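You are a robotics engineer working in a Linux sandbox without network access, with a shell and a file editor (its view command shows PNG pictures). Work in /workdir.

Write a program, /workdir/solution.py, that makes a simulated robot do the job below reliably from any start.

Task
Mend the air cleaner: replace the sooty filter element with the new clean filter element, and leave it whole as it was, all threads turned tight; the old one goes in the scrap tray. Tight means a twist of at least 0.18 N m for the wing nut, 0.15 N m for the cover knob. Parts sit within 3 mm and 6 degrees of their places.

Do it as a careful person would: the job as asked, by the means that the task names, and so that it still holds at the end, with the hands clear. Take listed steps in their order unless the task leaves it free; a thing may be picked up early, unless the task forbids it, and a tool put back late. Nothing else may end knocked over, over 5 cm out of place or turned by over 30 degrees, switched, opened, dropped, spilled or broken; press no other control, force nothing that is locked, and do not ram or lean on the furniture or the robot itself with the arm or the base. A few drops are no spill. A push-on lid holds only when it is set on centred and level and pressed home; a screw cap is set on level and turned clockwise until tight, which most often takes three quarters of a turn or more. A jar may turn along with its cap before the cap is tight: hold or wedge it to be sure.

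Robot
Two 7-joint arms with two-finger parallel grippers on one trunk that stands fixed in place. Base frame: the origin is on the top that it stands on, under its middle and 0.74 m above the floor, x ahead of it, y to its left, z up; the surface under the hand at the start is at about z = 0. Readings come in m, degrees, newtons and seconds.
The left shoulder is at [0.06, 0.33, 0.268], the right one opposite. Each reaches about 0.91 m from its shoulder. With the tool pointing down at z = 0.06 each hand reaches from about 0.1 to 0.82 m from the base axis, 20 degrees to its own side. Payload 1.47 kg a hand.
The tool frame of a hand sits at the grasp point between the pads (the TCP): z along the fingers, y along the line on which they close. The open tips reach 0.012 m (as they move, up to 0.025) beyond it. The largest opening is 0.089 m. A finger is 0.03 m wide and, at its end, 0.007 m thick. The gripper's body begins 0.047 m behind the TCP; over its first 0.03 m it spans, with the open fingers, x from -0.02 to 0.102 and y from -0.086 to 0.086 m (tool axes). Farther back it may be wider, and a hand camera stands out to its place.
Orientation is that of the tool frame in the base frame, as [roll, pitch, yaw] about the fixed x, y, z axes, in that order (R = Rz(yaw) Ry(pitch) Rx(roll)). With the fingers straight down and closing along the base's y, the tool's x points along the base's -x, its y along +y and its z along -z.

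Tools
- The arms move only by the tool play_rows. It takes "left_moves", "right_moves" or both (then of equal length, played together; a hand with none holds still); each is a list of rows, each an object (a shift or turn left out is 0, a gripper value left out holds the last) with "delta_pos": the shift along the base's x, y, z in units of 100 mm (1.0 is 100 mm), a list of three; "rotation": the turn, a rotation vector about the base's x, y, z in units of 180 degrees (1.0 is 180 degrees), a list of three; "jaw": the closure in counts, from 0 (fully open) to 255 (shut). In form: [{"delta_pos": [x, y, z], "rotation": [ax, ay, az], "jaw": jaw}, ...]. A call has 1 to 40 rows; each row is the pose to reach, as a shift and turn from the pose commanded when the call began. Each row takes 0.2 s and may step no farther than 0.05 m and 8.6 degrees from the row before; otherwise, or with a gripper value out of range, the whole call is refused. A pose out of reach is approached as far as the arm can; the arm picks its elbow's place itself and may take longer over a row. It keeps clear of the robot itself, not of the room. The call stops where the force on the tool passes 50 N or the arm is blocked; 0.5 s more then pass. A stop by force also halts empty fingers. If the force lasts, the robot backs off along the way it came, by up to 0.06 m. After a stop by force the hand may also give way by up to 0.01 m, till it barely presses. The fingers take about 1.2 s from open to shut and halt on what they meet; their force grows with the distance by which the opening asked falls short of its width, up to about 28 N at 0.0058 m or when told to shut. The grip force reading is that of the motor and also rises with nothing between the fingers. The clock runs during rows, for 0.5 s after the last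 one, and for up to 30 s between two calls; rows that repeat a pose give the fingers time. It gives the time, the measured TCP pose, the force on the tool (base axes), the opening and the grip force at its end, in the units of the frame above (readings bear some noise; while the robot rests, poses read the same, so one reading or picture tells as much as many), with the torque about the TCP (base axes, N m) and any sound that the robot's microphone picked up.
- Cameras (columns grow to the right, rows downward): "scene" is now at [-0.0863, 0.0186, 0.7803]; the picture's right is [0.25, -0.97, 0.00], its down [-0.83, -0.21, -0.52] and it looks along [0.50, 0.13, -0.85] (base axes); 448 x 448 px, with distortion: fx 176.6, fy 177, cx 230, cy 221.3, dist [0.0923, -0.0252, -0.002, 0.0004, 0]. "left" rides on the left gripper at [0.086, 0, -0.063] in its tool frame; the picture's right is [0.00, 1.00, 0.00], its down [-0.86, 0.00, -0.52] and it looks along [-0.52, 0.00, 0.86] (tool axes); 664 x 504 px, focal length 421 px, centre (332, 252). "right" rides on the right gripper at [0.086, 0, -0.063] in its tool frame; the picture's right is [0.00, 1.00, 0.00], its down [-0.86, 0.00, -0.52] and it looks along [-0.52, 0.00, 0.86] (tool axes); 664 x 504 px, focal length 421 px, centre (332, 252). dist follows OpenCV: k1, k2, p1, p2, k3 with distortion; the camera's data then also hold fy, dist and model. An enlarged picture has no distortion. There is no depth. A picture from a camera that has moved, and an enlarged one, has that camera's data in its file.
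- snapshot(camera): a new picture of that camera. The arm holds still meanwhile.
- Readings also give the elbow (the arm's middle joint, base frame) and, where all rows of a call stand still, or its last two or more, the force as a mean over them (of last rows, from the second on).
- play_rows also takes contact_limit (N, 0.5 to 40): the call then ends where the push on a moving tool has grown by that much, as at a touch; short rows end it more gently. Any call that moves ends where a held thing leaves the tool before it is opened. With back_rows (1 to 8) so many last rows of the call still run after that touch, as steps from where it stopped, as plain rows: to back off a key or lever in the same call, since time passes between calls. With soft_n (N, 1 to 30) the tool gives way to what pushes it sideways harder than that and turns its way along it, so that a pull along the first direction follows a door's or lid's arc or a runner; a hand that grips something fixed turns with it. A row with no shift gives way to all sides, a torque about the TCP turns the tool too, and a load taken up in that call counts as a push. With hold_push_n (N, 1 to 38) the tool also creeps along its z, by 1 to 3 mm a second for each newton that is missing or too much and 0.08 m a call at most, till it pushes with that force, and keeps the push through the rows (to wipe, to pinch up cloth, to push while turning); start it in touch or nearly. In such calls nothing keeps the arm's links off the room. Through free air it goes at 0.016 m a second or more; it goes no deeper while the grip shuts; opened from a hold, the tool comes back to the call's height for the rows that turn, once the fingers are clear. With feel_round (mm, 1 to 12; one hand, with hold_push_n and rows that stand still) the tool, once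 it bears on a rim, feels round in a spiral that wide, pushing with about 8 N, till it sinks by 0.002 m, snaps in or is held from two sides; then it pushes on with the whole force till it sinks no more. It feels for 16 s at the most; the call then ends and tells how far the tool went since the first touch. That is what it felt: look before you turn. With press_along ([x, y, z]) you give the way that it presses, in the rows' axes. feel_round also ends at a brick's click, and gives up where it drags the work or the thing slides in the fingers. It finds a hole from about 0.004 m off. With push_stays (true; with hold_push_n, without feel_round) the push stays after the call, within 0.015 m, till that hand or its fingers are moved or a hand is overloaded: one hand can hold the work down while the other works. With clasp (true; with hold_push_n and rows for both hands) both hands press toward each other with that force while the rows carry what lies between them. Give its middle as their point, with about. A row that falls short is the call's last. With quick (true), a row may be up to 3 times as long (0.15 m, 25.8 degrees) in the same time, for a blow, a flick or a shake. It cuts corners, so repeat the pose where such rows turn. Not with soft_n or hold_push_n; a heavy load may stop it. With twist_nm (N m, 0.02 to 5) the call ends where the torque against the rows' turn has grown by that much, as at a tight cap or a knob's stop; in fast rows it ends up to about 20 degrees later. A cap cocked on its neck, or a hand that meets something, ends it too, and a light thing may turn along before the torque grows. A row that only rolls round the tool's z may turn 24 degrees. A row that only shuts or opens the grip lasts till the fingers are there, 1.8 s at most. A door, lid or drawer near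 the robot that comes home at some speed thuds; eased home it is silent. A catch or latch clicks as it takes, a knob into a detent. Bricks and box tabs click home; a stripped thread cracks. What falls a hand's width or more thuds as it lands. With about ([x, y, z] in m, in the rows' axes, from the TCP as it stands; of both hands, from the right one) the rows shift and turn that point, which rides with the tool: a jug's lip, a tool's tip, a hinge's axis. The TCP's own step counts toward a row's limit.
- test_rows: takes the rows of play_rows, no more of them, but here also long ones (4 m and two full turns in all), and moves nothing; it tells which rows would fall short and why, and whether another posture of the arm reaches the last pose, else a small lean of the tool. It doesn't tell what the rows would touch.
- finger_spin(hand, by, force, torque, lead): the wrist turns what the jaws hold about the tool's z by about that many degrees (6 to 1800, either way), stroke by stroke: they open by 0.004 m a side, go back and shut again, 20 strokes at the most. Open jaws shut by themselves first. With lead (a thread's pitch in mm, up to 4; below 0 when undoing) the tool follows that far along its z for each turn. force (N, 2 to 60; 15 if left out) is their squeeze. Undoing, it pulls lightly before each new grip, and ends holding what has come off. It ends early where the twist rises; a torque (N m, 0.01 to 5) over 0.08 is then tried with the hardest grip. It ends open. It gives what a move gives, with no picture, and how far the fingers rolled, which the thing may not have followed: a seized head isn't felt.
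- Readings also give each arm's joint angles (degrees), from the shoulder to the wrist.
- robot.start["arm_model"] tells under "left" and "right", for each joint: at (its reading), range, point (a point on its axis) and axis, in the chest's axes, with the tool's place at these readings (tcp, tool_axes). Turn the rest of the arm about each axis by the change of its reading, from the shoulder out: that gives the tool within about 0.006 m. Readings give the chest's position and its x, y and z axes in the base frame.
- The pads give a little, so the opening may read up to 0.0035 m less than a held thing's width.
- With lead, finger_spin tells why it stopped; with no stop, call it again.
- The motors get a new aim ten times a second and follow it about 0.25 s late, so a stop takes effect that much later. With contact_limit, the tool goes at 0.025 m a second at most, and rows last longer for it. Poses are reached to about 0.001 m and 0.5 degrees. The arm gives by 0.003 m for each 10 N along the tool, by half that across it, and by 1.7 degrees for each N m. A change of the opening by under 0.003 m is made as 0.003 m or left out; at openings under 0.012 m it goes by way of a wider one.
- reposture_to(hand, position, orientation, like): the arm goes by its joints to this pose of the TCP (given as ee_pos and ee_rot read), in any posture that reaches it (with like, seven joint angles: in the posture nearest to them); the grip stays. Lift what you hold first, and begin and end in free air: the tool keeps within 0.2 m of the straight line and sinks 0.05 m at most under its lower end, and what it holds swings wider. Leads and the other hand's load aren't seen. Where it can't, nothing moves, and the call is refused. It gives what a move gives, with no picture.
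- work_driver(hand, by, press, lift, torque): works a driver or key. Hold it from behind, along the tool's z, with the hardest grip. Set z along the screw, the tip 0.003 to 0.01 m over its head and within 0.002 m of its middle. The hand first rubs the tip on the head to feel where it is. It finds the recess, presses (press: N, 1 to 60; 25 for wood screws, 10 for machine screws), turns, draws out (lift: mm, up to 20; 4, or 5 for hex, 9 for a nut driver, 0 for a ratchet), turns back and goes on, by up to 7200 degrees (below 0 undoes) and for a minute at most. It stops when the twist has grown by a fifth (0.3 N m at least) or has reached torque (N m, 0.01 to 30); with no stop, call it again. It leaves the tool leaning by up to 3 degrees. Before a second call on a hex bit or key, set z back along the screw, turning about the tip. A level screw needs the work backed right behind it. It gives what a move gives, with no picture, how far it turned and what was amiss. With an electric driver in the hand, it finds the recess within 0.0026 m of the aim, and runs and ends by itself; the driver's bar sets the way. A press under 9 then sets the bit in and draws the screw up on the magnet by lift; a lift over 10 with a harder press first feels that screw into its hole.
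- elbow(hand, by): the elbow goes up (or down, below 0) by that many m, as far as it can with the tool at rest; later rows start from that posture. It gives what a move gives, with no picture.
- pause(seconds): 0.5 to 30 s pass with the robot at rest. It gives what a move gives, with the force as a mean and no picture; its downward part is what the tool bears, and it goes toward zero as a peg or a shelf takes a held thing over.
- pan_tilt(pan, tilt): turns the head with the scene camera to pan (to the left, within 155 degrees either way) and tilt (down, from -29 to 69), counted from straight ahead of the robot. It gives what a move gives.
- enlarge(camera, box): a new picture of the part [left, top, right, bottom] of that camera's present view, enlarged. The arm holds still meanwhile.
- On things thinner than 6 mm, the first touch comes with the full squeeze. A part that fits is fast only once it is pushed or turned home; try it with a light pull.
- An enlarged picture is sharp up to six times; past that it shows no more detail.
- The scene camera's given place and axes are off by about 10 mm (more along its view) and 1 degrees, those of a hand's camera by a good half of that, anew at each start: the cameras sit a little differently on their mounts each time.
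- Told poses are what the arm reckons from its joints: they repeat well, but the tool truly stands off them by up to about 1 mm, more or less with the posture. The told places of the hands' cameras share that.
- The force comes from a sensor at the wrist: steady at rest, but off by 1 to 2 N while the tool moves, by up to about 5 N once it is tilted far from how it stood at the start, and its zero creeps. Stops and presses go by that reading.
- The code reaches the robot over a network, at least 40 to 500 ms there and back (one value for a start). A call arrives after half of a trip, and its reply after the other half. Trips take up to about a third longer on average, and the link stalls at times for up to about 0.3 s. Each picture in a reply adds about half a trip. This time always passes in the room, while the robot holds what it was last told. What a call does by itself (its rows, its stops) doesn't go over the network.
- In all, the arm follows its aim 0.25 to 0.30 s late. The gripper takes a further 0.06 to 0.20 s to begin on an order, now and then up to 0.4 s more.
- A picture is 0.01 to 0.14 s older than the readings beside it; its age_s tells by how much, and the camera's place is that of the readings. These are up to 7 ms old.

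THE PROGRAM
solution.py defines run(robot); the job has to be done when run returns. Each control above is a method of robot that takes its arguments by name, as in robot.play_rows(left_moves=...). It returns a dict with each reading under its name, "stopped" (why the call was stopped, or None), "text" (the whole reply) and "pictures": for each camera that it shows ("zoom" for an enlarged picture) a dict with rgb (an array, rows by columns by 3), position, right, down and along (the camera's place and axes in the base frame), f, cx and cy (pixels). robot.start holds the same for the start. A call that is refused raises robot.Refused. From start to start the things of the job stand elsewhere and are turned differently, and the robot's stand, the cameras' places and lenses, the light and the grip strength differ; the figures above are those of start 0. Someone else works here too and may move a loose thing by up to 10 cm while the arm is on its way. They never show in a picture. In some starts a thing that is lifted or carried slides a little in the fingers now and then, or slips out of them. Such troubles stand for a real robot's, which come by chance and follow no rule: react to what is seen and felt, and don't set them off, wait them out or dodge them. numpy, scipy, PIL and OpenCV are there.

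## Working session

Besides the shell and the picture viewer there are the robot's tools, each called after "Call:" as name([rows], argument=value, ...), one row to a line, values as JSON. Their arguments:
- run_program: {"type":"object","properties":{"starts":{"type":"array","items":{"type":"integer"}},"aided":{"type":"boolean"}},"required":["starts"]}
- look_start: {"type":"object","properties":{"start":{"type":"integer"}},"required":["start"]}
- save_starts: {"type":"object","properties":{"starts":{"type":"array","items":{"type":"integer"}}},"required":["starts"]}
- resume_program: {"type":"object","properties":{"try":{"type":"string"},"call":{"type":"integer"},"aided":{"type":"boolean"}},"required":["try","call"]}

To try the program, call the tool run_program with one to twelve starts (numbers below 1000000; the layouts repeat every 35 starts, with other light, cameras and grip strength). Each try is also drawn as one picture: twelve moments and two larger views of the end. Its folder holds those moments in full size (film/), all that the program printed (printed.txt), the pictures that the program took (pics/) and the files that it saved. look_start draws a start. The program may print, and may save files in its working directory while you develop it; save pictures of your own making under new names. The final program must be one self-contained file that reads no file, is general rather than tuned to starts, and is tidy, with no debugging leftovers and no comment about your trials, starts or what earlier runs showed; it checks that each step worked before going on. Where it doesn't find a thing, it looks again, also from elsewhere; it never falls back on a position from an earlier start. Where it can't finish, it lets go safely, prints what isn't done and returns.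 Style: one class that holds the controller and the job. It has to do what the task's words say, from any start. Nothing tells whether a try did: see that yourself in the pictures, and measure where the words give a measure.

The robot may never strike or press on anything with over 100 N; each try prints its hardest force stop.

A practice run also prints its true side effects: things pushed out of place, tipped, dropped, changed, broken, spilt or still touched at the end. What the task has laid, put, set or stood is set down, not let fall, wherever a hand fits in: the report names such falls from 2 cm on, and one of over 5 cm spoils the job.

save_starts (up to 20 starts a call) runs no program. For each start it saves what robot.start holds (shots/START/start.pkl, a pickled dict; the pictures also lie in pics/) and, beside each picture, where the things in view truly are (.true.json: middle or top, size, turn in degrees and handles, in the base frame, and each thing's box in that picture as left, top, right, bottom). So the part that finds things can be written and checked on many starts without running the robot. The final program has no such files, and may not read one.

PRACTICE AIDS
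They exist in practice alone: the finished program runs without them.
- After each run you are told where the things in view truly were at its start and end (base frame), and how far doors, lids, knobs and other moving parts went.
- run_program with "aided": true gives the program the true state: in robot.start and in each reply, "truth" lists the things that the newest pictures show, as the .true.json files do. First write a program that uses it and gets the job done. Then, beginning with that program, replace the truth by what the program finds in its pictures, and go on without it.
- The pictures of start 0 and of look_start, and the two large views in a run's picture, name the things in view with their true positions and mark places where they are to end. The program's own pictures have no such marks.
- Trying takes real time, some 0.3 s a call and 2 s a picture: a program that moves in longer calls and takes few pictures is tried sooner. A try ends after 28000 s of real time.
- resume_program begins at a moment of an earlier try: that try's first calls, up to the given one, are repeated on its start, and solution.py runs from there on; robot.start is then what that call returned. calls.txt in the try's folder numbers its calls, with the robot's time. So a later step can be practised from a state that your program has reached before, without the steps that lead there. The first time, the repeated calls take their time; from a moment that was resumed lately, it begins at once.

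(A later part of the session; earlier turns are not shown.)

```bash
cd /workdir; sed -n 288,386p src/20_motion.py; cat src/35_edges.py
```

```text
            reply = self.call("play_rows", **rows, **options)
            if reply["stopped"] or "out of reach" in reply["text"]:
                self.aim[hand] = self.tool(hand)
                return False
            self.aim[hand] = pose
        return True

    def first_fault(self, hand, path):
        """The first leg of a path that the robot says it can't follow, or None."""
        legs = [self.line(begin, end, 0.3, 45) for begin, end in zip(path, path[1:])]
        rows, _ = self.rows(hand, [step for leg in legs for step in leg][:40])
        try:
            fault = re.search(r"fall short: row (\d+)", self.call("test_rows", **rows)["text"])
        except self.robot.Refused:
            return None
        return fault and int(np.searchsorted(np.cumsum([len(leg) for leg in legs]), int(fault[1])))

    @staticmethod
    def line(begin, end, step=0.04, turn=8.0):
        span = np.subtract(end, begin)
        angle = np.hypot(abs(span[3]) + abs(span[5]), span[4])
        count = int(np.ceil(max(np.linalg.norm(span[:3]) / step, angle / turn, 1)))
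        return [begin + span * k / count for k in range(1, count + 1)]

    def move(self, hand, station, step=0.04, **options):
        """Go straight to a station, turning the short way round."""
        here, goal = self.station(hand), np.array(station, float)
        goal[3] = here[3] + self.wrap(goal[3] - here[3])
        return self.play(hand, self.line(here, goal, step), **options)

    def move_to_height(self, hand, z, **options):
        goal = self.station(hand)
        goal[2] = z
        return self.move(hand, goal, **options)

    def set_jaws(self, hand, width):
        self.play(hand, [width])
        return self.width(hand)

    def reposture(self, hand, station, posture):
        x, y, z, yaw, lean, roll = map(float, station)
        try:
            reply = self.call("reposture_to", hand=hand, position=[x, y, z],
                              orientation=[self.wrap(roll + 180), lean, self.wrap(yaw)],
                              like=np.degrees(posture).tolist())
        except self.robot.Refused:
            return False
        self.aim[hand] = self.tool(hand) if reply["stopped"] else self.tool_frame(station)
        return not reply["stopped"]

    # ------------------------------------------------------------------ planning

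    def best_postures(self, hand, options, tool_balls, ignore=(), height=0.0, prices=0.0,
                      liking=WORKING, other_posture=None):
        """Postures from which the options can be done, best first: option, posture and cost."""
        tops = options[:, 0].copy()
        tops[:, 2] = np.maximum(tops[:, 2], height)
        postures, index = self.postures_at(hand, tops, max(24, 240 // len(options)))
        if not len(index):
            return []
        paths = np.concatenate([tops[:, None], options], axis=1)[index]
        _, gaps, costs = self.rehearse(hand, postures, paths, tool_balls, ignore, other_posture)
        costs += np.abs(postures - liking[0]) @ liking[1] + (np.zeros(len(options)) + prices)[index]
        return [(index[k], postures[k], costs[k]) for k in np.argsort(costs) if gaps[k] > SCANT]

    def best_route(self, hand, options, prices, tool_balls, ignore, detours):
        """The best way by rows to one of the options: cost, gap, option and path, whose fifth
        station is the option's first. Each is tried straight, and then come random detours."""
        here = self.station(hand)
        tries = np.arange(4 * len(options) + detours)
        index, goals = tries % len(options), options[tries % len(options)]
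        turns = self.wrap(goals[:, 0, 3] - here[3])
        turns -= np.copysign(360, turns) * (tries // len(options) % 2) * (np.abs(turns) > 60)
        goals[..., 3] += (here[3] + turns - goals[:, 0, 3])[:, None]
        paths = np.linspace(here, goals[:, 0], 3, axis=1)[:, [0, 0, 1, 2, 2]]
        paths[:, 1:4, 2] = paths[..., 2].max(axis=1, keepdims=True)
        paths[:, 1:4, 2] += 0.06 * (tries // len(options) // 2 % 2)[:, None]
        scale = self.random.uniform(size=(detours, 1, 1)) * [0.12, 0.12, 0.08, 50, 0, 0]
        paths[len(paths) - detours:, 1:4] += scale * self.random.normal(size=(detours, 3, 6))
        paths[:, 1:4, 2] = np.maximum(paths[:, 1:4, 2], paths[:, [0, 4], 2].min(axis=1)[:, None])
        postures = np.tile(self.posture(hand), (len(paths), 1))
        postures, gaps, costs = self.rehearse(hand, postures, paths, tool_balls, leaving=True)
        _, end_gaps, end_costs = self.rehearse(hand, postures, goals, tool_balls, ignore)
        legs = np.diff(paths, axis=1)
        costs += np.maximum(np.linalg.norm(legs[..., :3], axis=2) / 0.2,
                            np.abs(legs[..., 3]) / 40).sum(axis=1) / 2
        costs += end_costs + prices[index] + 0.5 * np.abs(postures[:, [2, 4]]).sum(axis=1)
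        gaps = np.minimum(gaps, end_gaps)
        best = np.argmin(costs + 1e3 * (gaps < SCANT))
        return costs[best], gaps[best], index[best], np.vstack([paths[best], goals[best, 1:]])

    def follow(self, hand, path):
        """Go along a route, coming to rest only at its first and last corner."""
        for legs in (path[:2], path[1:4], path[3:5]):
            steps = [step for begin, end in zip(legs, legs[1:]) for step in self.line(begin, end)]
            if np.ptp(legs, axis=0).max() > 1e-3 and not self.play(hand, steps):
                return False
        return True


    # ------------------------------------------------------------------ measuring by edges

    def shape(self, name):
        """A part's edges as pairs of close points, its solids as stacks of slices, and points all
        over its surface."""
        if name not in self.shapes:
            edges, solids, cloud = [], [], []
            for solid in PARTS[name]["solids"]:
                pose, rings = self.frame(*solid.get("at", ())), np.array(solid["rings"])
                hole = solid.get("hole")
                outlines = [*rings, (rings[-1, 0], *hole)] if hole else rings
                for z, length, breadth, squareness in () if "ragged" in solid else outlines:
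                    count = int(np.clip(12 * round((length + breadth) * 120), 24, 96))
                    ring = self.oval(length, breadth, squareness, 8 * count)
                    ring *= 1 + solid.get("lobes", 0) * np.cos(6 * np.arctan2(ring[:, 1:], ring[:, :1]))
                    ring = self.apply(pose, np.insert(ring, 2, z, axis=1))
                    edges.append(ring.reshape(count, 8, 3)[:, 3:5])
                levels = np.linspace(rings[0, 0], rings[-1, 0], 1 + int(np.ceil(np.ptp(rings[:, 0]) / 0.004)))
                slices = [np.interp(levels, rings[:, 0], column) for column in rings.T]
                solids.append((pose, *slices, hole))
                ends = [np.linspace(ring, (ring[0], *(hole or (0.002, 0.002, 2))), 4)[1:]
                        for ring in rings[[0, -1]]]
                cloud += [self.apply(pose, np.insert(self.oval(*oval, 40), 2, z, axis=1))
                          for z, *oval in (*zip(*slices), *np.concatenate(ends))]
            self.shapes[name] = np.concatenate(edges), solids, np.concatenate(cloud)
        return self.shapes[name]

    def hidden(self, points, origin, scene):
        """Which points the parts of a scene hide from an eye at the origin."""
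        hidden = np.zeros(len(points), bool)
        for name, pose in scene:
            for own, levels, length, breadth, squareness, hole in self.shape(name)[1]:
                back = np.linalg.inv(pose @ own)
                local = self.apply(back, points)
                ray = self.apply(back, origin) - local
                share = (levels - local[:, 2:]) / (ray[:, 2:] + 1e-12)
                lengths = np.linalg.norm(ray, axis=1, keepdims=True)
                if len(levels) > 1 and np.any(np.abs(ray[:, 2:]) < 0.4 * lengths):
                    share = np.geomspace(0.0006, 2 * length.max(), 28) / lengths
                    z = local[:, 2:] + share * ray[:, 2:]
                    length, breadth, squareness = (np.interp(z, levels, size, 1e-3, 1e-3)
                                                   for size in (length, breadth, squareness))
                x, y = (np.abs(local[:, k, None] + share * ray[:, k, None]) for k in (0, 1))
                inside = (share > 0.002) & (share < 1) & (x < length) & (y < breadth)
                inside &= ((x / (length - 2e-4)) ** squareness
                           + (y / (breadth - 2e-4)) ** squareness < 1)
                if hole:
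                    inside &= (x / (hole[0] + 2e-4)) ** hole[2] + (y / (hole[1] + 2e-4)) ** hole[2] > 1
                hidden |= inside.any(axis=1)
        return hidden

    def shown_edges(self, view, depth, group, pose, around, most=1000):
        """The edges of a group of parts that a view shows, in the group's frame, and their normals
        in the picture."""
        edges = np.concatenate([self.apply(own, self.shape(name)[0]) for name, own in group])
        edges = edges[::1 + len(edges) // (2 * most)]
        points = self.apply(pose, edges)
        pixels = self.project(view, points)
        shown = self.in_sight(view, depth, points[:, 0], pixels[:, 0])
        scene = [(name, pose @ own) for name, own in group] + list(around)
        shown[shown] = ~self.hidden(points[shown, 0], self.eye(view)[:3, 3], scene)
        along = pixels[shown, 1] - pixels[shown, 0]
        along /= np.linalg.norm(along, axis=1, keepdims=True) + 1e-9
        return edges[shown].mean(axis=1), along[:, ::-1] * [1, -1]

    @staticmethod
    def slopes(view):
        """How the colour changes along x and along y, as a share of the brightness."""
        if "slopes" not in view:
            scale = 1 / (8 * (view["rgb"].mean(axis=2, keepdims=True) + 40))
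            view["slopes"] = [cv2.Sobel(view["rgb"], -1, dx, 1 - dx) for dx in (1, 0)], 8 * scale[..., 0]
        return view["slopes"]

    def grain(self, view, blur):
        """The direction of the edges near each pixel, as a vector at the double angle."""
        if ("grain", blur) not in view:
            (across, down), scale = self.slopes(view)
            xx, yy, xy = (cv2.GaussianBlur((a * b).sum(axis=2) * scale ** 2, (0, 0), blur)
                          for a, b in ((across, across), (down, down), (across, down)))
            view["grain", blur] = np.stack([xx - yy, 2 * xy], -1) / (xx + yy + 0.06)[..., None]
        return view["grain", blur]

    def agreement(self, view, pixels, normals, blur):
        """How well the picture's edges run along the expected ones, summed over the last axis."""
        double = np.stack([normals[:, 0] ** 2 - normals[:, 1] ** 2, 2 * normals.prod(axis=1)], 1)
        found = cv2.remap(self.grain(view, blur), pixels, None, cv2.INTER_LINEAR)
        return found.reshape(len(pixels), -1) @ double.ravel()

    def edge_offsets(self, view, pixels, normals, reach):
        """How far along each normal the nearest clear edge lies; NaN where there is none."""
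        steps = np.arange(-reach - 0.5, reach + 1, 0.5)
        line = (pixels[:, None] + steps[:, None] * normals[:, None]).astype(np.float32)
        (across, down), scale = self.slopes(view)
        across, down, scale = (cv2.remap(image, line, None, cv2.INTER_CUBIC)
                               for image in (across, down, scale))
        cos, sin = normals[:, 0, None, None], normals[:, 1, None, None]
        slope = np.linalg.norm(across * cos + down * sin, axis=2)
        skew = np.linalg.norm(down * cos - across * sin, axis=2)
        before, middle, after = slope[:, :-2], slope[:, 1:-1], slope[:, 2:]
        strength = (slope * scale * (slope > 1.6 * skew))[:, 1:-1] * (middle >= before) * (middle > after)
        merit = np.sqrt(strength) * (strength > 0.15) * np.exp(-(steps[1:-1] / reach) ** 2)
        rows, best = np.arange(len(pixels)), merit.argmax(axis=1)
        before, middle, after = before[rows, best], middle[rows, best], after[rows, best]
        offsets = steps[1:-1][best] + 0.25 * (after - before) / (2 * middle - before - after + 1e-9)
        return np.where(merit[rows, best] > 0, offsets, np.nan)

    def align(self, views, depths, group, pose, around, reach):
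        """The best match on a grid of shifts along x, y and z and turns about z and y."""
        pixel = min(np.linalg.norm(self.eye(view)[:3, 3] - pose[:3, 3]) / view["focal"][0]
                    for view in views)
        turn = np.degrees(2 * pixel / PARTS[group[0][0]]["size"][0])
        reach, best = np.array(reach[:5], float), (-1.0, pose)
        for blur in (2.5, 1.2):
            steps = 1.3 * blur * np.array([pixel, pixel, 1.7 * pixel, 1.3 * turn, 2 * turn])
            counts = np.minimum(np.ceil(reach / steps), 16).astype(int)
            marks = [np.linspace(-far, far, 2 * count + 1) for far, count in zip(reach, counts)]
            shifts = np.array(list(itertools.product(*marks[:3]))) @ pose[:3, :3].T
            pose, best = best[1], (-1.0, best[1])
            for yaw, pitch in itertools.product(*marks[3:]):
                turned = pose @ self.frame(yaw=yaw, pitch=pitch)
                total, count = np.zeros(len(shifts)), 10
                for view, depth in zip(views, depths):
                    points, normals = self.shown_edges(view, depth, group, turned, around, 120)
                    if len(points):
                        pixels = self.project(view, self.apply(turned, points) + shifts[:, None])
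                        total += self.agreement(view, pixels, normals, blur)
                        count += len(points)
                if total.max() / count > best[0]:
                    best = total.max() / count, self.frame(*shifts[total.argmax()]) @ turned
            reach = reach / np.maximum(counts, 1)
        return best[1]

    def refine(self, views, depths, group, pose, around, spread, start):
        """Least squares on the edges: the pose, and the share of its edges that were found."""
        basis = np.diag(spread)[spread > 0]
        numbers = self.numbers_of(np.linalg.inv(pose) @ start)[spread > 0] / spread[spread > 0]
        for reach in (4, 3, 2, 2):
            poses = [pose @ self.frame(*(numbers + step) @ basis)
                     for step in (0, *0.02 * np.eye(len(basis)))]
            rows, offsets = [np.zeros((0, len(basis)))], [np.zeros(0)]
            for view, depth in zip(views, depths):
                points, normals = self.shown_edges(view, depth, group, poses[0], around)
                if len(points):
                    pixels = self.project(view, np.array([self.apply(p, points) for p in poses]))
                    offsets.append(self.edge_offsets(view, pixels[0], normals, reach))
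                    rows.append(np.sum((pixels[1:] - pixels[0]) * normals, axis=2).T / 0.02)
            rows, offsets = np.concatenate(rows), np.concatenate(offsets)
            found = np.isfinite(offsets)
            rows, offsets, step = rows[found], offsets[found], np.zeros(len(basis))
            for _ in range(4):
                errors = offsets - rows @ step
                weighted = rows.T * np.maximum(0, 1 - (errors / reach) ** 2) ** 2 / 4
                step = np.linalg.solve(weighted @ rows + np.eye(len(basis)),
                                       weighted @ offsets - numbers)
            numbers += step
        return pose @ self.frame(*numbers @ basis), np.sum(np.abs(errors) < 1) / (len(found) + 10)

    def measure(self, views, group, pose, reach, around=(), ignore=()):
        """Fit a rigid group of parts to the edges in some views. reach tells how far the given
        pose may be off along x, y and z and about z, y and x. Returns the pose and its merit."""
        ignore = [*ignore, *(name for name, _ in (*group, *around))]
        depths = [self.free_range(view, ignore) for view in views]
        start = self.align(views, depths, group, pose, around, reach)
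        return self.refine(views, depths, group, pose, around, np.array(reach) / 2, start)
```

```bash
cd /workdir; cat src/40_survey.py src/50_fallen.py
```

```text
    # ------------------------------------------------------------------ survey

    def mirrored(self, hand, stations):
        return np.array([self.plumb(x, SIDE[hand] * y, z, SIDE[hand] * yaw) for x, y, z, yaw in stations])

    def resting(self, hand):
        return hand in self.rests and np.abs(self.posture(hand) - self.rests[hand]).max() < 0.02

    def rest(self, hand):
        """Park an arm at its own side."""
        if not self.resting(hand) and self.swing_to(hand, self.mirrored(hand, RESTS), RESTING):
            self.rests[hand] = self.posture(hand)

    def glance_back(self, hand):
        """Turn the wrist alone till the camera looks at the table between the arms."""
        station, posture = self.station(hand), self.posture(hand)
        yaw = np.degrees(np.arctan2(station[1] / 2, station[0] - 0.1))
        posture[6] = self.wrap(posture[6] - np.radians(yaw - station[3]), 2 * np.pi)
        self.reposture(hand, self.plumb(*station[:3], yaw), posture)
        return self.look(hand)

    def outlooks(self, stations):
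        """Look at the table from these stations with each hand in turn."""
        views = []
        for hand in SIDE:
            self.rest(self.other(hand))
            for station in self.mirrored(hand, stations):
                if self.swing_to(hand, [station]):
                    views.append(self.look(hand))
        return views

    def take_stock(self, views, names):
        """Search the views anew for these things; tell whether all of them were found."""
        self.things.clear()
        for name in names:
            facing = self.things.get("cleaner") if name == "leaflet" else None
            pose, score = self.search(name, views, facing=facing)
            if score > PARTS[name]["score"]:
                self.things[name] = pose
        return len(self.things) == len(names)

    def survey(self):
        """Find what stands on the table. The arms swing only once the tall things are known."""
        views = [self.view_of(hand, self.robot.start["pictures"][hand]) for hand in SIDE]
        views += [self.glance_back(hand) for hand in SIDE]
        self.take_stock(views, ("cleaner", "leaflet"))
        for hand in sorted(SIDE, key=lambda hand: -SIDE[hand] * self.station(hand)[1]):
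            self.rest(hand)
            views.append(self.look(hand))
        for stations in OUTLOOKS:
            views += self.outlooks(stations)
            if self.take_stock(views, ("cleaner", "leaflet", "tray", "new element")):
                break
        for name in ("cleaner", "tray", "new element"):
            if name not in self.things:
                raise RuntimeError(f"the {name} was not found")
        self.bare = self.bare_table(views)
        self.outline_table()

    def look_from_above(self, hand, pose, height, earlier, aside=0.0):
        """A view of a place, if the hand can get one, from another side than the earlier ones."""
        options, prices = [], []
        for yaw, back, rise in itertools.product(range(0, 360, 30), (0.03, 0.12), (0, 0.08)):
            x, y, _ = pose[:3, 3] + self.apply(self.frame(yaw=yaw), (back, aside, 0))
            apart = [abs(self.wrap(yaw - self.yaw_of(view["tool"]))) for view in earlier]
            options.append([self.plumb(x, y, height + rise, yaw)])
            prices.append(30 * (back + rise) + 0.15 * (120 - min([120, *apart])))
        return [] if self.approach(hand, options, prices=prices) is None else [self.look(hand)]

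    # ------------------------------------------------------------------ calibration

    def mounted(self):
        """The parts on the cleaner with their poses."""
        return [(name, self.things["cleaner"] @ pose) for name, pose in self.stack.items()]

    def calibrate(self, hand):
        """Learn how a camera truly sits on its hand, from views of the cleaner from three sides."""
        self.set_jaws(hand, OPEN)
        views = []
        for height, aside in ((0.32, 0.07), (0.32, -0.07), (0.24, 0.0)):
            views += self.look_from_above(hand, self.things["cleaner"], height, views, aside)
        group = [("cleaner", np.eye(4))]
        group += [(name, pose) for name, pose in self.stack.items() if name == "cover"]
        for reach in ((0.025, 0.025, 0.014, 16, 1.5, 1.5), (0.003, 0.003, 0.003, 1, 0.6, 0.6)):
            sightings = []
            for view in views:
                pose, merit = self.measure([view], group, self.things["cleaner"], reach,
                                           self.mounted())
                if merit > 0.4:
                    points, normals = self.shown_edges(view, self.free_range(view, ("cleaner",)),
                                                       group, pose, self.mounted())
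                    sightings.append((view, points, normals,
                                      self.project(view, self.apply(pose, points))))
            if len(sightings) < 2:
                raise RuntimeError(f"the {hand} camera gets no clear views of the cleaner")
            self.fit_mount(hand, sightings)

    def fit_mount(self, hand, sightings):
        """The camera's mount and the cleaner's pose that explain all sightings best."""
        cleaner = self.things["cleaner"]
        spread = np.array([0.008, 0.008, 0.008, 0.7, 0.7, 0.7, 0.03, 0.03, 20])

        def unpack(numbers):
            x, y, yaw = numbers[6:] * spread[6:]
            return self.frame(*numbers[:6] * spread[:6]), cleaner @ self.frame(x, y, 0, yaw)

        def errors(numbers):
            mount, pose = unpack(numbers)
            misses = [(self.project(view, self.apply(pose, points), view["told"] @ mount) - pixels)
                      * normals for view, points, normals, pixels in sightings]
            return np.append(np.concatenate(misses).sum(axis=1) / 2, numbers)

        numbers = least_squares(errors, np.ones(9) / 2, diff_step=0.02).x
        self.mounts[hand], self.things["cleaner"] = unpack(numbers)

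    def take_turn(self, hand):
        """Give one arm the room, and have its camera calibrated."""
        self.rest(self.other(hand))
        if self.resting(hand):
            self.swing_to(hand, self.mirrored(hand, STANDBY))
        if hand not in self.mounts:
            self.calibrate(hand)

    # ------------------------------------------------------------------ room on the table

    @staticmethod
    def grid():
        return [np.arange(WORK_AREA[k], WORK_AREA[k + 2], CELL) for k in (0, 1)]

    def cells(self):
        return np.stack([*np.meshgrid(*self.grid()), np.zeros_like(self.bare)], axis=-1)

    def bare_table(self, views):
        """How surely the views show bare wood in each cell; 0.4 where they show nothing."""
        return self.layer(views, [self.free_range(view) for view in views], "wood", *self.grid(), 0)

    def outline_table(self):
        """Take the table's top to be the hull of the bare wood that joins the cleaner."""
        bare = cv2.erode((self.bare > 0.6).astype(np.uint8), np.ones((3, 3), np.uint8))
        labels = cv2.connectedComponents(bare)[1]
        own = np.isin(labels, labels[self.distances(self.things["cleaner"]) < 0.17]) * bare
        if not own.any():
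            raise RuntimeError("no bare table was found round the cleaner")
        top = cv2.fillConvexPoly(own, cv2.convexHull(cv2.findNonZero(own)), 1)
        self.brink = self.ramp(CELL * cv2.distanceTransform(top, cv2.DIST_L2, 5), 0.15, 0) ** 2

    @staticmethod
    def at(table_map, points):
        """What a map of the table holds under some points."""
        squares = np.round((np.asarray(points)[..., :2] - WORK_AREA[:2]) / CELL).astype(int)
        columns, rows = np.moveaxis(np.clip(squares, 0, np.subtract(table_map.shape[::-1], 1)), -1, 0)
        return table_map[rows, columns]

    def note_table(self, view):
        self.bare = np.clip(self.bare + 1.2 * (self.bare_table([view]) - 0.4), 0, 1)

    def distances(self, pose):
        return np.linalg.norm(self.cells()[..., :2] - pose[:2, 3], axis=-1)

    def shun(self, pose):
        """Set nothing down at this place any more."""
        self.bare[self.distances(pose) < 0.04] = 0

    def leeway(self, name):
        """For each cell, how much room would be left round a part that is set down there."""
        cells = self.cells()
        bare = cv2.medianBlur(self.bare.astype(np.float32), 3) > 0.6
        room = CELL * (cv2.distanceTransform(bare.astype(np.uint8), cv2.DIST_L2, 5) - 0.5)
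        for other, pose in self.things.items():
            length, breadth, _ = PARTS[other]["size"]
            spare = 0.035 if other == "new element" else 0.01
            room = np.minimum(room, self.box_distance(cells, (pose, (length / 2, breadth / 2, 1), spare)))
        return room - PARTS[name]["size"][0] / 2

    def spots(self, hands, name):
        """Free places for a part within easy reach of these hands, with their prices, best first."""
        cells, leeway = self.cells(), self.leeway(name)
        prices = 12 * self.distances(self.things["cleaner"]) + 5 * self.brink
        prices += 150 * np.maximum(0, 0.045 - leeway)
        prices[leeway < 0.012] = np.inf
        for hand in hands:
            reach = np.linalg.norm(cells[..., :2] - self.arms[hand]["points"][1, :2], axis=-1)
            prices += 60 * np.maximum(0, np.abs(reach - 0.42) - 0.15)
            prices[np.abs(reach - 0.42) > 0.23] = np.inf
        spots = []
        while len(spots) < 24 and np.isfinite(prices.min()):
            best = np.unravel_index(prices.argmin(), prices.shape)
            spots.append((cells[best], prices[best]))
            prices[np.linalg.norm(cells - cells[best], axis=-1) < 0.055] = np.inf
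        return spots

    # ------------------------------------------------------------------ lost and fallen parts

    def fallen(self, pose):
        return self.tilt_of(pose) > TOPPLED

    def lowest(self, name, pose):
        return self.apply(pose, self.shape(name)[2])[:, 2].min()

    def find_slipped(self, hand):
        name, held = self.loads[hand]
        self.aim[hand] = self.tool(hand)
        self.things[name] = self.upright(self.aim[hand] @ held)
        self.let_go(hand, self.spans[hand] + 0.016, self.station(hand)[2] + 0.04)
        self.find(hand, name)

    def find(self, hand, name):
        """Look for a thing that isn't where it was: first round about, then all over the table.
        It is likelier to lie near its last place, and where the table was bare."""
        last = self.things.pop(name)
        x, y = last[:2, 3]
        views, area = [], (x - 0.3, y - 0.3, x + 0.3, y + 0.3)
        odds = 0.7 + 0.3 * self.ramp(self.leeway(name) + PARTS[name]["size"][0] / 2, 0, 0.015)
        odds *= 1 - 0.25 * self.ramp(self.distances(last), 0.1, 0.5)
        over_cleaner = name != "tray" and np.linalg.norm(self.things["cleaner"][:2, 3] - (x, y)) < 0.12
        for stage in range(2 + len(OUTLOOKS) * (not self.holder())):
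            if stage < 2:
                views += self.look_from_above(hand, last, 0.26 + 0.12 * stage, views)
            else:
                views += self.outlooks(OUTLOOKS[stage - 2])
                area = WORK_AREA
            for enough in (0.9, 0.4) if stage else (0.9,):
                pose, score = self.search(name, views, area, odds=odds)
                if score > enough * PARTS[name]["score"]:
                    if name == "tray":
                        self.things[name] = pose
                    if name == "tray" or self.inspect(hand, name, pose):
                        return
                    odds *= self.distances(pose) > 0.04
            if over_cleaner and not stage and self.inspect(hand, name, self.seat_of(name, 0)):
                return
        raise RuntimeError(f"the {name} is not to be found")

    def inspect(self, hand, name, place):
        """Look closely at a place from two sides and note how a part lies there; tell whether it
        is there at all."""
        height = max(0.09 + 0.7 * PARTS[name]["size"][0], 0.25 * (place[2, 3] > ALOFT))
        for looker in (hand, self.other(hand)):
            self.take_turn(looker)
            if views := self.look_from_above(looker, place, height, []):
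                break
        else:
            return False
        views += self.look_from_above(looker, place, height, views)
        pose, merit = self.make_out(name, views, place)
        if merit < SURE:
            return False
        seated = np.linalg.inv(self.things["cleaner"]) @ pose
        if not self.fallen(pose) and np.linalg.norm(seated[:2, 3]) < 0.006:
            self.stack[name] = seated
        else:
            self.things[name] = pose if self.fallen(pose) else self.upright(pose, pose[2, 3])
        return True

    def make_out(self, name, views, place):
        """The pose of a part that may lie anyhow near a place, and its merit."""
        turn = min(PARTS[name]["period"] / 2, 90 if "twist" in PARTS[name] else 12)
        guesses = [(place, (0.01, 0.01, 0.005, turn, 0, 0), 1.1)]
        guesses += [(pose, (0.003, 0.003, 0.003, min(turn, 30), 8, 8), 1)
                    for pose in self.outline_fits(name, views, place)]
        best, best_merit = place, 0.0
        for guess, reach, bonus in guesses:
            pose, merit = self.measure(views, [(name, np.eye(4))], guess, reach,
                                       *self.surroundings(name, guess))
            near = np.linalg.norm(pose[:2, 3] - place[:2, 3]) < 0.04 + PARTS[name]["size"][0] / 2
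            if merit * bonus > best_merit and near and self.coloured_like(name, views, pose):
                best, best_merit = pose, merit * bonus
        return self.frame(z=max(0, -self.lowest(name, best))) @ best, best_merit

    def patches(self, view, name):
        """How far each pixel is from the colours of a part, and the slope of that distance."""
        if name not in view:
            colours = {ring[0] for ring in PARTS[name]["colours"]} - {"around"}
            own = (sum(view["colours"][colour] for colour in colours) > 0.5).astype(np.uint8)
            own = cv2.morphologyEx(own, cv2.MORPH_CLOSE, np.ones((9, 9), np.uint8))
            gaps = cv2.distanceTransform(1 - own, cv2.DIST_L2, 5)
            view[name] = np.dstack([gaps, *np.gradient(gaps)[::-1]])
        return view[name]

    def coloured_like(self, name, views, pose):
        """Whether the views show a part's colours at this pose. Only the new element is yellow."""
        cloud, (around, ignore) = self.apply(pose, self.shape(name)[2]), self.surroundings(name, pose)
        samples = []
        for view in views:
            pixels = self.project(view, cloud[None])
            seen = self.in_sight(view, self.free_range(view, ignore), cloud[None], pixels)
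            seen &= ~self.hidden(cloud, self.eye(view)[:3, 3], around)
            maps = np.dstack([self.patches(view, name)[..., 0] < 3, view["colours"]["yellow"],
                              view["colours"][PARTS[name]["colours"][0][0]]]).astype(np.float32)
            samples.extend(cv2.remap(maps, pixels, None, cv2.INTER_LINEAR)[seen])
        if len(samples) < 0.35 * len(views) * len(cloud):
            return False
        own, yellow, main = np.mean(samples, axis=0)
        return own > 0.8 and main > 0.25 and (yellow > 0.06) == (name == "new element")

    def surroundings(self, name, pose):
        """For a thing on top of the cleaner, the exact shapes to use there, and whose boxes not to."""
        return (self.mounted(), ("cleaner",)) if self.lowest(name, pose) > ALOFT else ([], ())

    def outline_fits(self, name, views, place, count=300):
        """A few unlike poses in which a part fits inside the patches of its colours. Each comes
        of a random pose near the place, pushed into the patches and out of the table."""
        cloud, size = self.shape(name)[2], PARTS[name]["size"][0]
        middle = cloud.mean(axis=0)
        points = cloud[self.random.choice(len(cloud), 150)] - middle
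        turns = Rotation.from_quat(self.random.normal(size=(count, 4)))
        centres = self.apply(place, middle + self.random.normal(size=(count, 3)) * (size / 6 + 0.005))
        depths = [self.free_range(view) for view in views]
        for _ in range(30):
            arms = points @ turns.as_matrix().transpose(0, 2, 1)
            world = arms + centres[:, None]
            sunk = world[..., 2] < 0
            misses, ways, inside = [-world[..., 2] * sunk], [sunk[..., None] * [0, 0, -1]], 0
            for view, depth in zip(views, depths):
                eye, pixels = self.eye(view), self.project(view, world)
                seen = self.in_sight(view, depth, world, pixels)
                found = cv2.remap(self.patches(view, name), pixels, None, cv2.INTER_LINEAR) * seen[..., None]
                local = (world - eye[:3, 3]) @ eye[:3, :3]
                forward = -np.sum(found[..., 1:] * local[..., :2], axis=-1) / local[..., 2]
                misses.append(found[..., 0] * local[..., 2] / view["focal"][0])
                ways.append(np.dstack([found[..., 1:], forward]) @ eye[:3, :3].T)
                inside += seen.mean(axis=1) / len(views)
            misses = np.hstack(misses)
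            rows = np.hstack([np.dstack([way, np.cross(arms, way) * 3 / size]) for way in ways])
            gram = rows.transpose(0, 2, 1) @ rows + 0.7 * np.eye(6)
            steps = -1.3 * np.linalg.solve(gram, rows.transpose(0, 2, 1) @ misses[..., None])[..., 0]
            centres += steps[:, :3]
            turns = Rotation.from_rotvec(steps[:, 3:] * 3 / size) * turns
        scores = 0.2 * inside - np.minimum(misses / (0.03 * size), 1).sum(axis=1) / len(points)
        axes, poses = turns.as_matrix(), []
        while len(poses) < 5 and np.isfinite(scores.max()):
            best = scores.argmax()
            poses.append(self.frame(*centres[best], *turns[best].as_euler("ZYX", degrees=True))
                         @ self.frame(*-middle))
            scores[axes[:, :, 2] @ axes[best, :, 2] > 0.9] = -np.inf
        return poses

    def drag(self, name):
        """Press lightly on a part that can't be gripped where it lies, and slide it into the open."""
        pose = self.things.pop(name)
        leeway, cloud = self.leeway(name), self.apply(pose, self.shape(name)[2])
        self.things[name], top = pose, cloud.mean(axis=0)
        apart = np.linalg.norm(cloud[:, :2] - top[:2], axis=1)
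        top[2] = cloud[apart < apart.min() + 0.012, 2].max()
        pulls = [0.08 * self.frame(yaw=yaw)[:3, 0] for yaw in range(0, 360, 20)]
        pull = max(pulls, key=lambda pull: self.at(leeway - 0.05 * self.brink,
                                                   [top + pull / 2, top + pull]).sum())
        tips = [self.station_at(self.tool_frame((*top, yaw, lean)) @ self.frame(z=-self.tip_reach(0)))
                for yaw, lean in itertools.product(range(0, 360, 30), (0, -20, 20, -40))]
        shifts = np.array([0, 0, 1, 1])[:, None] * np.append(pull, np.zeros(3))
        paths = np.array(tips)[:, None] + shifts + np.array([0.05, 0.01, 0.01, 0.05])[:, None] * UP
        hand = min(SIDE, key=lambda hand: self.effort(hand, paths, 0.0, (name,)))
        self.take_turn(hand)
        self.set_jaws(hand, 0.0)
        k = self.approach(hand, paths, ignore=(name,), prices=np.abs(paths[:, 0, 4]) / 12)
        if k is None:
            raise RuntimeError(f"the {name} lies where no hand can get at it")
        self.move_to_height(hand, max(tips[k][2] - 0.01, 0.028), step=0.003, contact_limit=3)
        here = self.station(hand)
        self.play(hand, self.line(here, here + shifts[-1], 0.008), hold_push_n=4, press_along=[0, 0, -1])
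        self.move_to_height(hand, here[2] + 0.05)
        self.set_jaws(hand, PARTS[name]["opening"])
        self.things[name] = self.frame(*pull) @ pose
        self.find(hand, name)

    def headroom(self, name, grip, span, downs, steepest=STEEPEST):
        """For each direction in a part's frame that might point down, how far the hand, shut or
        opened a little, stays over the part's lowest point."""
        balls = np.vstack([self.hand_balls(width) for width in (span, span + 0.016)])
        radii = balls[:, 3] + 0.015 * (balls[:, 2] < -0.05)
        room = ((downs @ self.shape(name)[2].T).max(axis=1)
                - (downs @ self.apply(grip, balls[:, :3]).T + radii).max(axis=1))
        return np.where(downs @ grip[:3, 2] > np.cos(np.radians(steepest)), room, -1)

    def rightest(self, name, grip, span):
        """The most upright pose in which a hand with this grip can rest a part on the table."""
        tilts, headings = np.radians(np.mgrid[0:181:6, 0:360:15]).reshape(2, -1)
        axes = np.stack([np.cos(headings), np.sin(headings), 0 * headings], axis=1)
        turns = Rotation.from_rotvec(axes * tilts[:, None]).as_matrix()
        room = self.headroom(name, grip, span, -turns[:, 2])
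        pose = np.eye(4)
        pose[:3, :3] = turns[np.argmin(tilts - room + 1e3 * np.maximum(0, -0.003 - room))]
        cloud = self.apply(pose, self.shape(name)[2])
        return self.frame(*-cloud[:, :2].mean(axis=0), -cloud[:, 2].min()) @ pose

    def pinches(self, name, pose):
        """The grips with which a fallen part can be taken, priced by how well they right it."""
        cloud, down, grips = self.shape(name)[2], -pose[2, :3], []
        steepest = STEEPEST / 2 if self.lowest(name, pose) > ALOFT else STEEPEST
        for (yaw, roll), lean in itertools.product(JAW_LINES, range(0, 360, 15)):
            facing = self.frame(*cloud.mean(axis=0), yaw, 0, roll) @ self.frame(pitch=lean)
            if facing[:3, 2] @ down < np.cos(np.radians(steepest)):
                continue
            for place, span, price in self.pinch_places(self.apply(np.linalg.inv(facing), cloud)):
                ways = [facing @ self.frame(*place, side) for side in (0, 180)]
                ways = [way for way in ways if self.headroom(name, way, span, down[None])[0] > 0.003]
                grips += [Grip(way, span, span + 0.016,
                               price + self.tilt_of(self.rightest(name, way, span)) / 5
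                               + self.tilt_of(pose @ way @ FLIP) / 30) for way in ways]
                if ways:
                    break
        grips.sort(key=lambda grip: grip.price)
        return grips[:48]

    @staticmethod
    def pinch_places(cloud):
        """Where jaws that close along y and point along z get a firm hold of a cloud of points:
        the grasp point, the span and a price, best first."""
        squares = np.round(cloud[:, ::2] / 0.002).astype(int) + 50
        faces = np.full((2, 100, 100), -1, np.float32)
        for face, side in zip(faces, (1, -1)):
            np.maximum.at(face, tuple(squares.T), side * cloud[:, 1])

        def most(values, across, behind, ahead):
            window = np.ones((2 * across + 1, behind + ahead + 1), np.uint8)
            return cv2.dilate(values, window, anchor=(behind, across))

        high, low = (most(face, 9, 30, 5) for face in faces)
        firm = most(most(faces[0], 1, 1, 1) + most(faces[1], 1, 1, 1), 4, 8, 0)
        x, z = (np.mgrid[0:100, 0:100] - 50) * 0.002
        prices = 1500 * np.maximum(0, high + low - firm - 0.001) + 100 * np.hypot(x, z)
        fits = (high + low < OPEN - 0.016) & (high + low > 0.002) & (z - PADS - 0.04 < cloud[:, 2].min())
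        order = [k for k in np.argsort(prices, axis=None)[:400] if fits.flat[k] and prices.flat[k] < 12]
        return [((x.flat[k], (high - low).flat[k] / 2, z.flat[k] - PADS), float((high + low).flat[k]),
                 prices.flat[k]) for k in order]
```

```bash
cd /workdir; cat src/60_taking.py src/65_placing.py
```

```text
    # ------------------------------------------------------------------ taking parts

    def upright(self, pose, z=0.0):
        return self.frame(*pose[:2, 3], z, self.yaw_of(pose))

    def place_of(self, name):
        return self.things["cleaner"] @ self.stack[name] if name in self.stack else self.things[name]

    def grip(self, name, yaw=0.0, lean=0.0):
        """The grip on a standing part with this turn and lean of the hand. An upright one is best,
        and so is the one with which the part came off the cleaner."""
        part = PARTS[name]
        height = part["grip"] - PADS + 0.013 * abs(np.sin(np.radians(lean)))
        pads = self.frame(part.get("slack", 0) * lean / 60, 0, height, 0, lean, 180)
        change = abs(self.wrap(yaw - self.grasps.get(name, yaw)))
        return Grip(self.frame(yaw=yaw) @ pads @ self.frame(z=-PADS), part["span"], part["opening"],
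                    abs(lean) / 12 + (0 if change < 1 else 4 if change > 179 else 30))

    def backed_off(self, station, distance):
        """The station that lies back from this one on the steepest way between the jaws."""
        across = self.tool_frame(station)[:3, 1]
        way = UP[:3] - across * across[2]
        return station + np.append(distance * way / np.linalg.norm(way), np.zeros(3))

    def grasp_paths(self, name, pose, leans=UPRIGHT):
        """For each way to take a part, the stations that the hand has to pass, and its grip."""
        threaded = name in self.stack and "twist" in PARTS[name]
        if name in self.things and self.fallen(pose):
            grips = self.pinches(name, pose)
        else:
            pose = self.upright(pose, pose[2, 3])
            yaws = np.arange(0, 360, 15) - self.yaw_of(pose) if threaded else PARTS[name]["yaws"]
            grips = [self.grip(name, yaw, lean) for yaw, lean in itertools.product(yaws, leans)]
        if not grips:
            return np.zeros((0, 3, 6)), grips
        foot = self.lowest(name, pose)
        low = np.array([self.station_at(pose @ grip.pose) for grip in grips])
        high = low + UP * (CLEAR_Z - foot if foot > ALOFT else 0.08)
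        near = np.array([self.backed_off(station, 0.045) for station in low])
        stops = (high, near, low, low + HALF_TURN, high + HALF_TURN)
        return np.stack(stops[:5 if threaded else 3], axis=1), grips

    def in_the_way(self, name):
        """What the hand can't keep clear of when it takes a part."""
        return name, *self.surroundings(name, self.place_of(name))[1]

    def effort(self, hand, paths, opening, ignore):
        """How awkward the best of these paths is for an arm; infinite if it can follow none."""
        choices = self.best_postures(hand, paths, self.hand_balls(opening), ignore,
                                     other_posture=self.rests.get(self.other(hand)))
        return choices[0][2] if choices else np.inf

    def effort_to_take(self, hand, name, leans=UPRIGHT):
        paths, grips = self.grasp_paths(name, self.place_of(name), leans)
        if not grips:
            return np.inf
        return self.effort(hand, paths, max(grip.opening for grip in grips), self.in_the_way(name))

    def sight_cleaner(self, view):
        """Measure the cleaner anew, since the arm's reckoning varies a little with its posture."""
        pose, merit = self.measure([view], [("cleaner", np.eye(4))], self.things["cleaner"],
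                                   (0.003, 0.003, 0.002, 0.6, 0, 0), self.mounted() + view["held"])
        if merit > 0.5:
            self.things["cleaner"] = self.upright(pose)

    def sight_on_cleaner(self, view, name):
        """Measure the uppermost part on the cleaner; tell whether it shows about at its seat."""
        self.sight_cleaner(view)
        others = [(other, pose) for other, pose in self.mounted() if other != name]
        threaded = "twist" in PARTS[name]
        reach = ((0.0005, 0.0005, 0.005, PARTS[name]["period"] / 2, 0, 0) if threaded
                 else (0.004, 0.004, 0.005, 8, 3, 3))
        pose, merit = self.measure([view], [(name, np.eye(4))], self.place_of(name), reach, others,
                                   ("cleaner",))
        if merit > SURE:
            self.stack[name] = np.linalg.inv(self.things["cleaner"]) @ pose
        return merit > SURE

    def sight_on_table(self, view, name):
        """Measure a loose thing; tell whether it shows about where and as it is expected."""
        last = self.things[name]
        base = self.upright(last, last[2, 3])
        lie = np.linalg.inv(base) @ last
        turn = PARTS[name]["period"] / 2 if "twist" in PARTS[name] and not self.fallen(last) else 20
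        around, ignore = self.surroundings(name, last)
        pose, merit = self.measure([view], [(name, lie)], base, (0.016, 0.016, 0.0015, turn, 0, 0),
                                   around + view["held"], ignore)
        if merit > SURE:
            self.things[name] = self.upright(pose, last[2, 3]) @ lie
        return merit > SURE

    def line_up(self, hand, name, leans):
        """Bring the open hand over a part and look. Returns the path and the grip, or two None."""
        blind = []
        for _ in range(3):
            paths, grips = self.grasp_paths(name, self.place_of(name), leans)
            if not grips:
                break
            prices = np.array([grip.price for grip in grips], float)
            for yaw in blind:
                prices += 10 * (np.abs(self.wrap(paths[:, 0, 3] - yaw)) < 50)
            k = self.approach(hand, paths, max(grip.opening for grip in grips),
                              self.in_the_way(name), prices)
            if k is None:
                break
            self.set_jaws(hand, grips[k].opening)
            view, here = self.look(hand), self.station(hand)
            if name in self.stack and not self.sight_on_cleaner(view, name):
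                blind.append(here[3])
            elif name in self.things and not self.sight_on_table(view, name):
                blind.append(here[3])
                self.find(hand, name)
            else:
                for path, grip in zip(*self.grasp_paths(name, self.place_of(name), leans)):
                    if (np.abs(self.wrap(path[0, 3:] - here[3:])).sum() < 7.5
                            and np.linalg.norm(path[0, :2] - here[:2]) < 0.012):
                        return path, grip
        return None, None

    def take(self, hand, name, leans):
        """Grasp a part and lift it, off its thread if it has one; tell whether the hand has it."""
        path, grip = self.line_up(hand, name, leans)
        if path is None:
            return False
        part, on_cleaner = PARTS[name], name in self.stack
        self.spans[hand] = grip.span
        self.move(hand, path[0])
        self.move(hand, path[1] + UP * on_cleaner * max(0, 0.215 - path[1, 2]))
        taken = self.move(hand, path[2], step=0.005, contact_limit=6)
        if taken and on_cleaner and "twist" in part:
            taken, grip = self.unscrew(hand, name), self.grip(name)
        elif taken:
            self.set_jaws(hand, grip.span - 0.005 if "soft" in part else 0.0)
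            taken = self.feels(hand)
        if not taken:
            self.let_go(hand, grip.opening, path[0, 2])
            return False
        if on_cleaner and "twist" not in part:
            self.grasps.setdefault(name, self.yaw_of(grip.pose))
        self.loads[hand] = name, np.linalg.inv(grip.pose)
        (self.stack if on_cleaner else self.things).pop(name)
        self.move_to_height(hand, path[0, 2], step=0.01)
        self.check_load()
        return True

    def feels(self, hand):
        """Whether the jaws press on something of the right breadth; in doubt, they feel twice."""
        for _ in range(2):
            if (-0.008 < self.width(hand) - self.spans[hand] < 0.005
                    and self.state[hand + "_grip_force"] > 0.6):
                return True
            self.call("pause", seconds=0.5)
        return False

    def holder(self):
        return next((hand for hand in SIDE if self.loads[hand]), None)

    def check_load(self):
        if self.holder() and not self.feels(self.holder()):
            raise self.Slipped

    def askew(self, hand):
        """Whether the load sits otherwise in the jaws than it does in a plain upright grip."""
        name, held = self.loads[hand]
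        grip = np.linalg.inv(held)
        return (np.linalg.norm(grip[:3, 3] - (0, 0, PARTS[name]["grip"])) > 0.006
                or self.tilt_of(grip @ FLIP) > 8)

    def sight_load(self, hand, view):
        """Measure how the load sits in the jaws, which may squeeze it flatter."""
        name, held = self.loads[hand]
        squeeze = np.diag([1, self.width(hand) / self.spans[hand] if "soft" in PARTS[name] else 1, 1, 1])
        best = SURE
        for play in sorted({3, PARTS[name].get("play", 3)}):
            pose, merit = self.measure([view], [(name, squeeze @ FLIP @ held)], view["tool"] @ FLIP,
                                       (0.008, 0.0015, 0.012, play, 12, 0))
            if merit > best:
                best, view["held"] = merit, [(name, pose @ FLIP @ held)]
                self.loads[hand] = name, np.linalg.inv(view["tool"]) @ pose @ FLIP @ held
            if merit > 0.75:
                break

    def carry(self, hand, paths, ignore=(), prices=0.0):
        """Take the load to the start of one of the paths and see how it sits in the jaws there.
        Returns the path's number and the view, or two None."""
        k = self.approach(hand, paths, ignore=ignore, prices=prices)
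        self.check_load()
        if k is None:
            return None, None
        view = self.look(hand)
        self.sight_load(hand, view)
        return k, view

    # ------------------------------------------------------------------ setting parts down

    def station_for(self, hand, pose):
        """The station at which the load has this pose."""
        return self.station_at(pose @ np.linalg.inv(self.loads[hand][1]))

    def lower(self, hand, z, guarded):
        """Sink till the load touches, which is expected at height z. Returns how much higher it
        did; the last stretch is gone with a light touch."""
        sinking = self.station(hand)[2] < z + guarded or self.move_to_height(hand, z + guarded)
        if sinking and self.move_to_height(hand, z + 0.006, step=0.004, contact_limit=4):
            self.move_to_height(hand, z - 0.005, step=0.002, contact_limit=3)
        self.check_load()
        return self.station(hand)[2] - z

    def let_go(self, hand, opening, height):
        """Open the jaws and rise to a height, with the hand upright again if it leant but little."""
        self.loads[hand] = None
        self.set_jaws(hand, opening)
        clear = self.backed_off(self.station(hand), 0.035)
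        self.move(hand, clear, step=0.012)
        tilted = self.tilt_of(self.frame(*clear)) > 10
        self.move(hand, [*clear[:2], max(height, clear[2]), clear[3], *clear[4:] * tilted])

    def set_down(self, hand, pose):
        """Rest the load on the table or in the tray, at a pose under the hand, and let go of it."""
        name, goal, hover = self.loads[hand][0], self.station_for(hand, pose), self.station(hand)[2]
        self.move(hand, [*goal[:2], hover, *goal[3:]])
        if self.lower(hand, goal[2], 0.035) > 0.016:
            self.move_to_height(hand, hover)
            self.shun(pose)
            return False
        opening = self.spans[hand] + 0.016 if self.askew(hand) else PARTS[name]["opening"]
        self.let_go(hand, opening, goal[2] + 0.08)
        self.things[name] = pose
        return True

    def drop_paths(self, grip, poses):
        """The paths on which a hand looks at these places, sets a part down there and leaves."""
        low = np.array([self.station_at(pose @ grip) for pose in poses])
        return np.stack([low + 0.21 * UP, low, [self.backed_off(each, 0.035) for each in low]], axis=1)

    def resting_pose(self, hand):
        name, held = self.loads[hand]
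        return self.rightest(name, np.linalg.inv(held), self.spans[hand])

    def set_aside(self, hand, heir=None):
        """Set the load down on bare table, where the heir, if there is one, can take it upright.
        What can't be held upright is left leaning so that it tips onto its foot."""
        name, held = self.loads[hand]
        spots, lie = self.spots({hand, heir or hand}, name), self.resting_pose(hand)
        for first in range(0, len(spots), 6):
            offers = [(self.frame(*spot, yaw), price)
                      for spot, price in spots[first:first + 6] for yaw in range(0, 360, 45)]
            if heir:
                offers = self.within_reach(heir, name, offers)
            if not offers:
                continue
            poses, prices = zip(*offers)
            k, view = self.carry(hand, self.drop_paths(lie @ np.linalg.inv(held), poses), prices=prices)
            if view:
                self.note_table(view)
                if self.at(self.leeway(name), poses[k][:3, 3]) < 0.004:
                    return False
                if not self.set_down(hand, poses[k] @ self.resting_pose(hand)):
                    return False
                if self.fallen(self.things[name]) or not self.sight_on_table(self.look(hand), name):
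                    self.find(hand, name)
                return True
        return False

    def within_reach(self, hand, name, offers):
        """Those of the offered poses at which a hand could take a part, priced by its effort."""
        paths = [self.grasp_paths(name, pose)[0] for pose, _ in offers]
        choices = self.best_postures(hand, np.concatenate(paths),
                                     self.hand_balls(PARTS[name]["opening"]), height=SAFE_Z,
                                     other_posture=self.rests.get(self.other(hand)))
        efforts = {k // len(paths[0]): cost for k, _, cost in reversed(choices)}
        return [(offers[k][0], offers[k][1] + cost) for k, cost in efforts.items()]

    def tray_poses(self):
        return [self.things["tray"] @ self.frame(x, y, TRAY_FLOOR + 0.0008 * abs(tilt), yaw + flip, tilt)
                for x, y, yaw, tilt in IN_TRAY for flip in (0, 180)]

    def scrap(self, hand):
        """Stand the load in the scrap tray, and check that it is in there."""
        (name, held), before = self.loads[hand], self.things["tray"]
        if self.askew(hand):
            self.set_aside(hand, hand)
            return False
        prices = np.repeat(np.abs(IN_TRAY) @ (60, 60, 0.05, 0.3), 2)
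        k, view = self.carry(hand, self.drop_paths(np.linalg.inv(held), self.tray_poses()),
                             ("tray",), prices)
        if view is None:
            return False
        if not self.sight_on_table(view, "tray"):
            self.find(hand, "tray")
            return False
        if (abs(self.wrap(self.yaw_of(self.things["tray"]) - self.yaw_of(before))) > 25
                or not self.set_down(hand, self.tray_poses()[k])):
            return False
        self.things[name] = self.upright(self.things[name], TRAY_FLOOR)
        view = self.look(hand)
        for each in ("tray", name):
            if not self.sight_on_table(view, each):
                self.find(hand, each)
        cloud = self.apply(np.linalg.inv(self.things["tray"]) @ self.place_of(name), self.shape(name)[2])
        return bool(np.all(np.abs(cloud[:, :2]) < np.array(PARTS["tray"]["size"][:2]) / 2 + 0.004))
```

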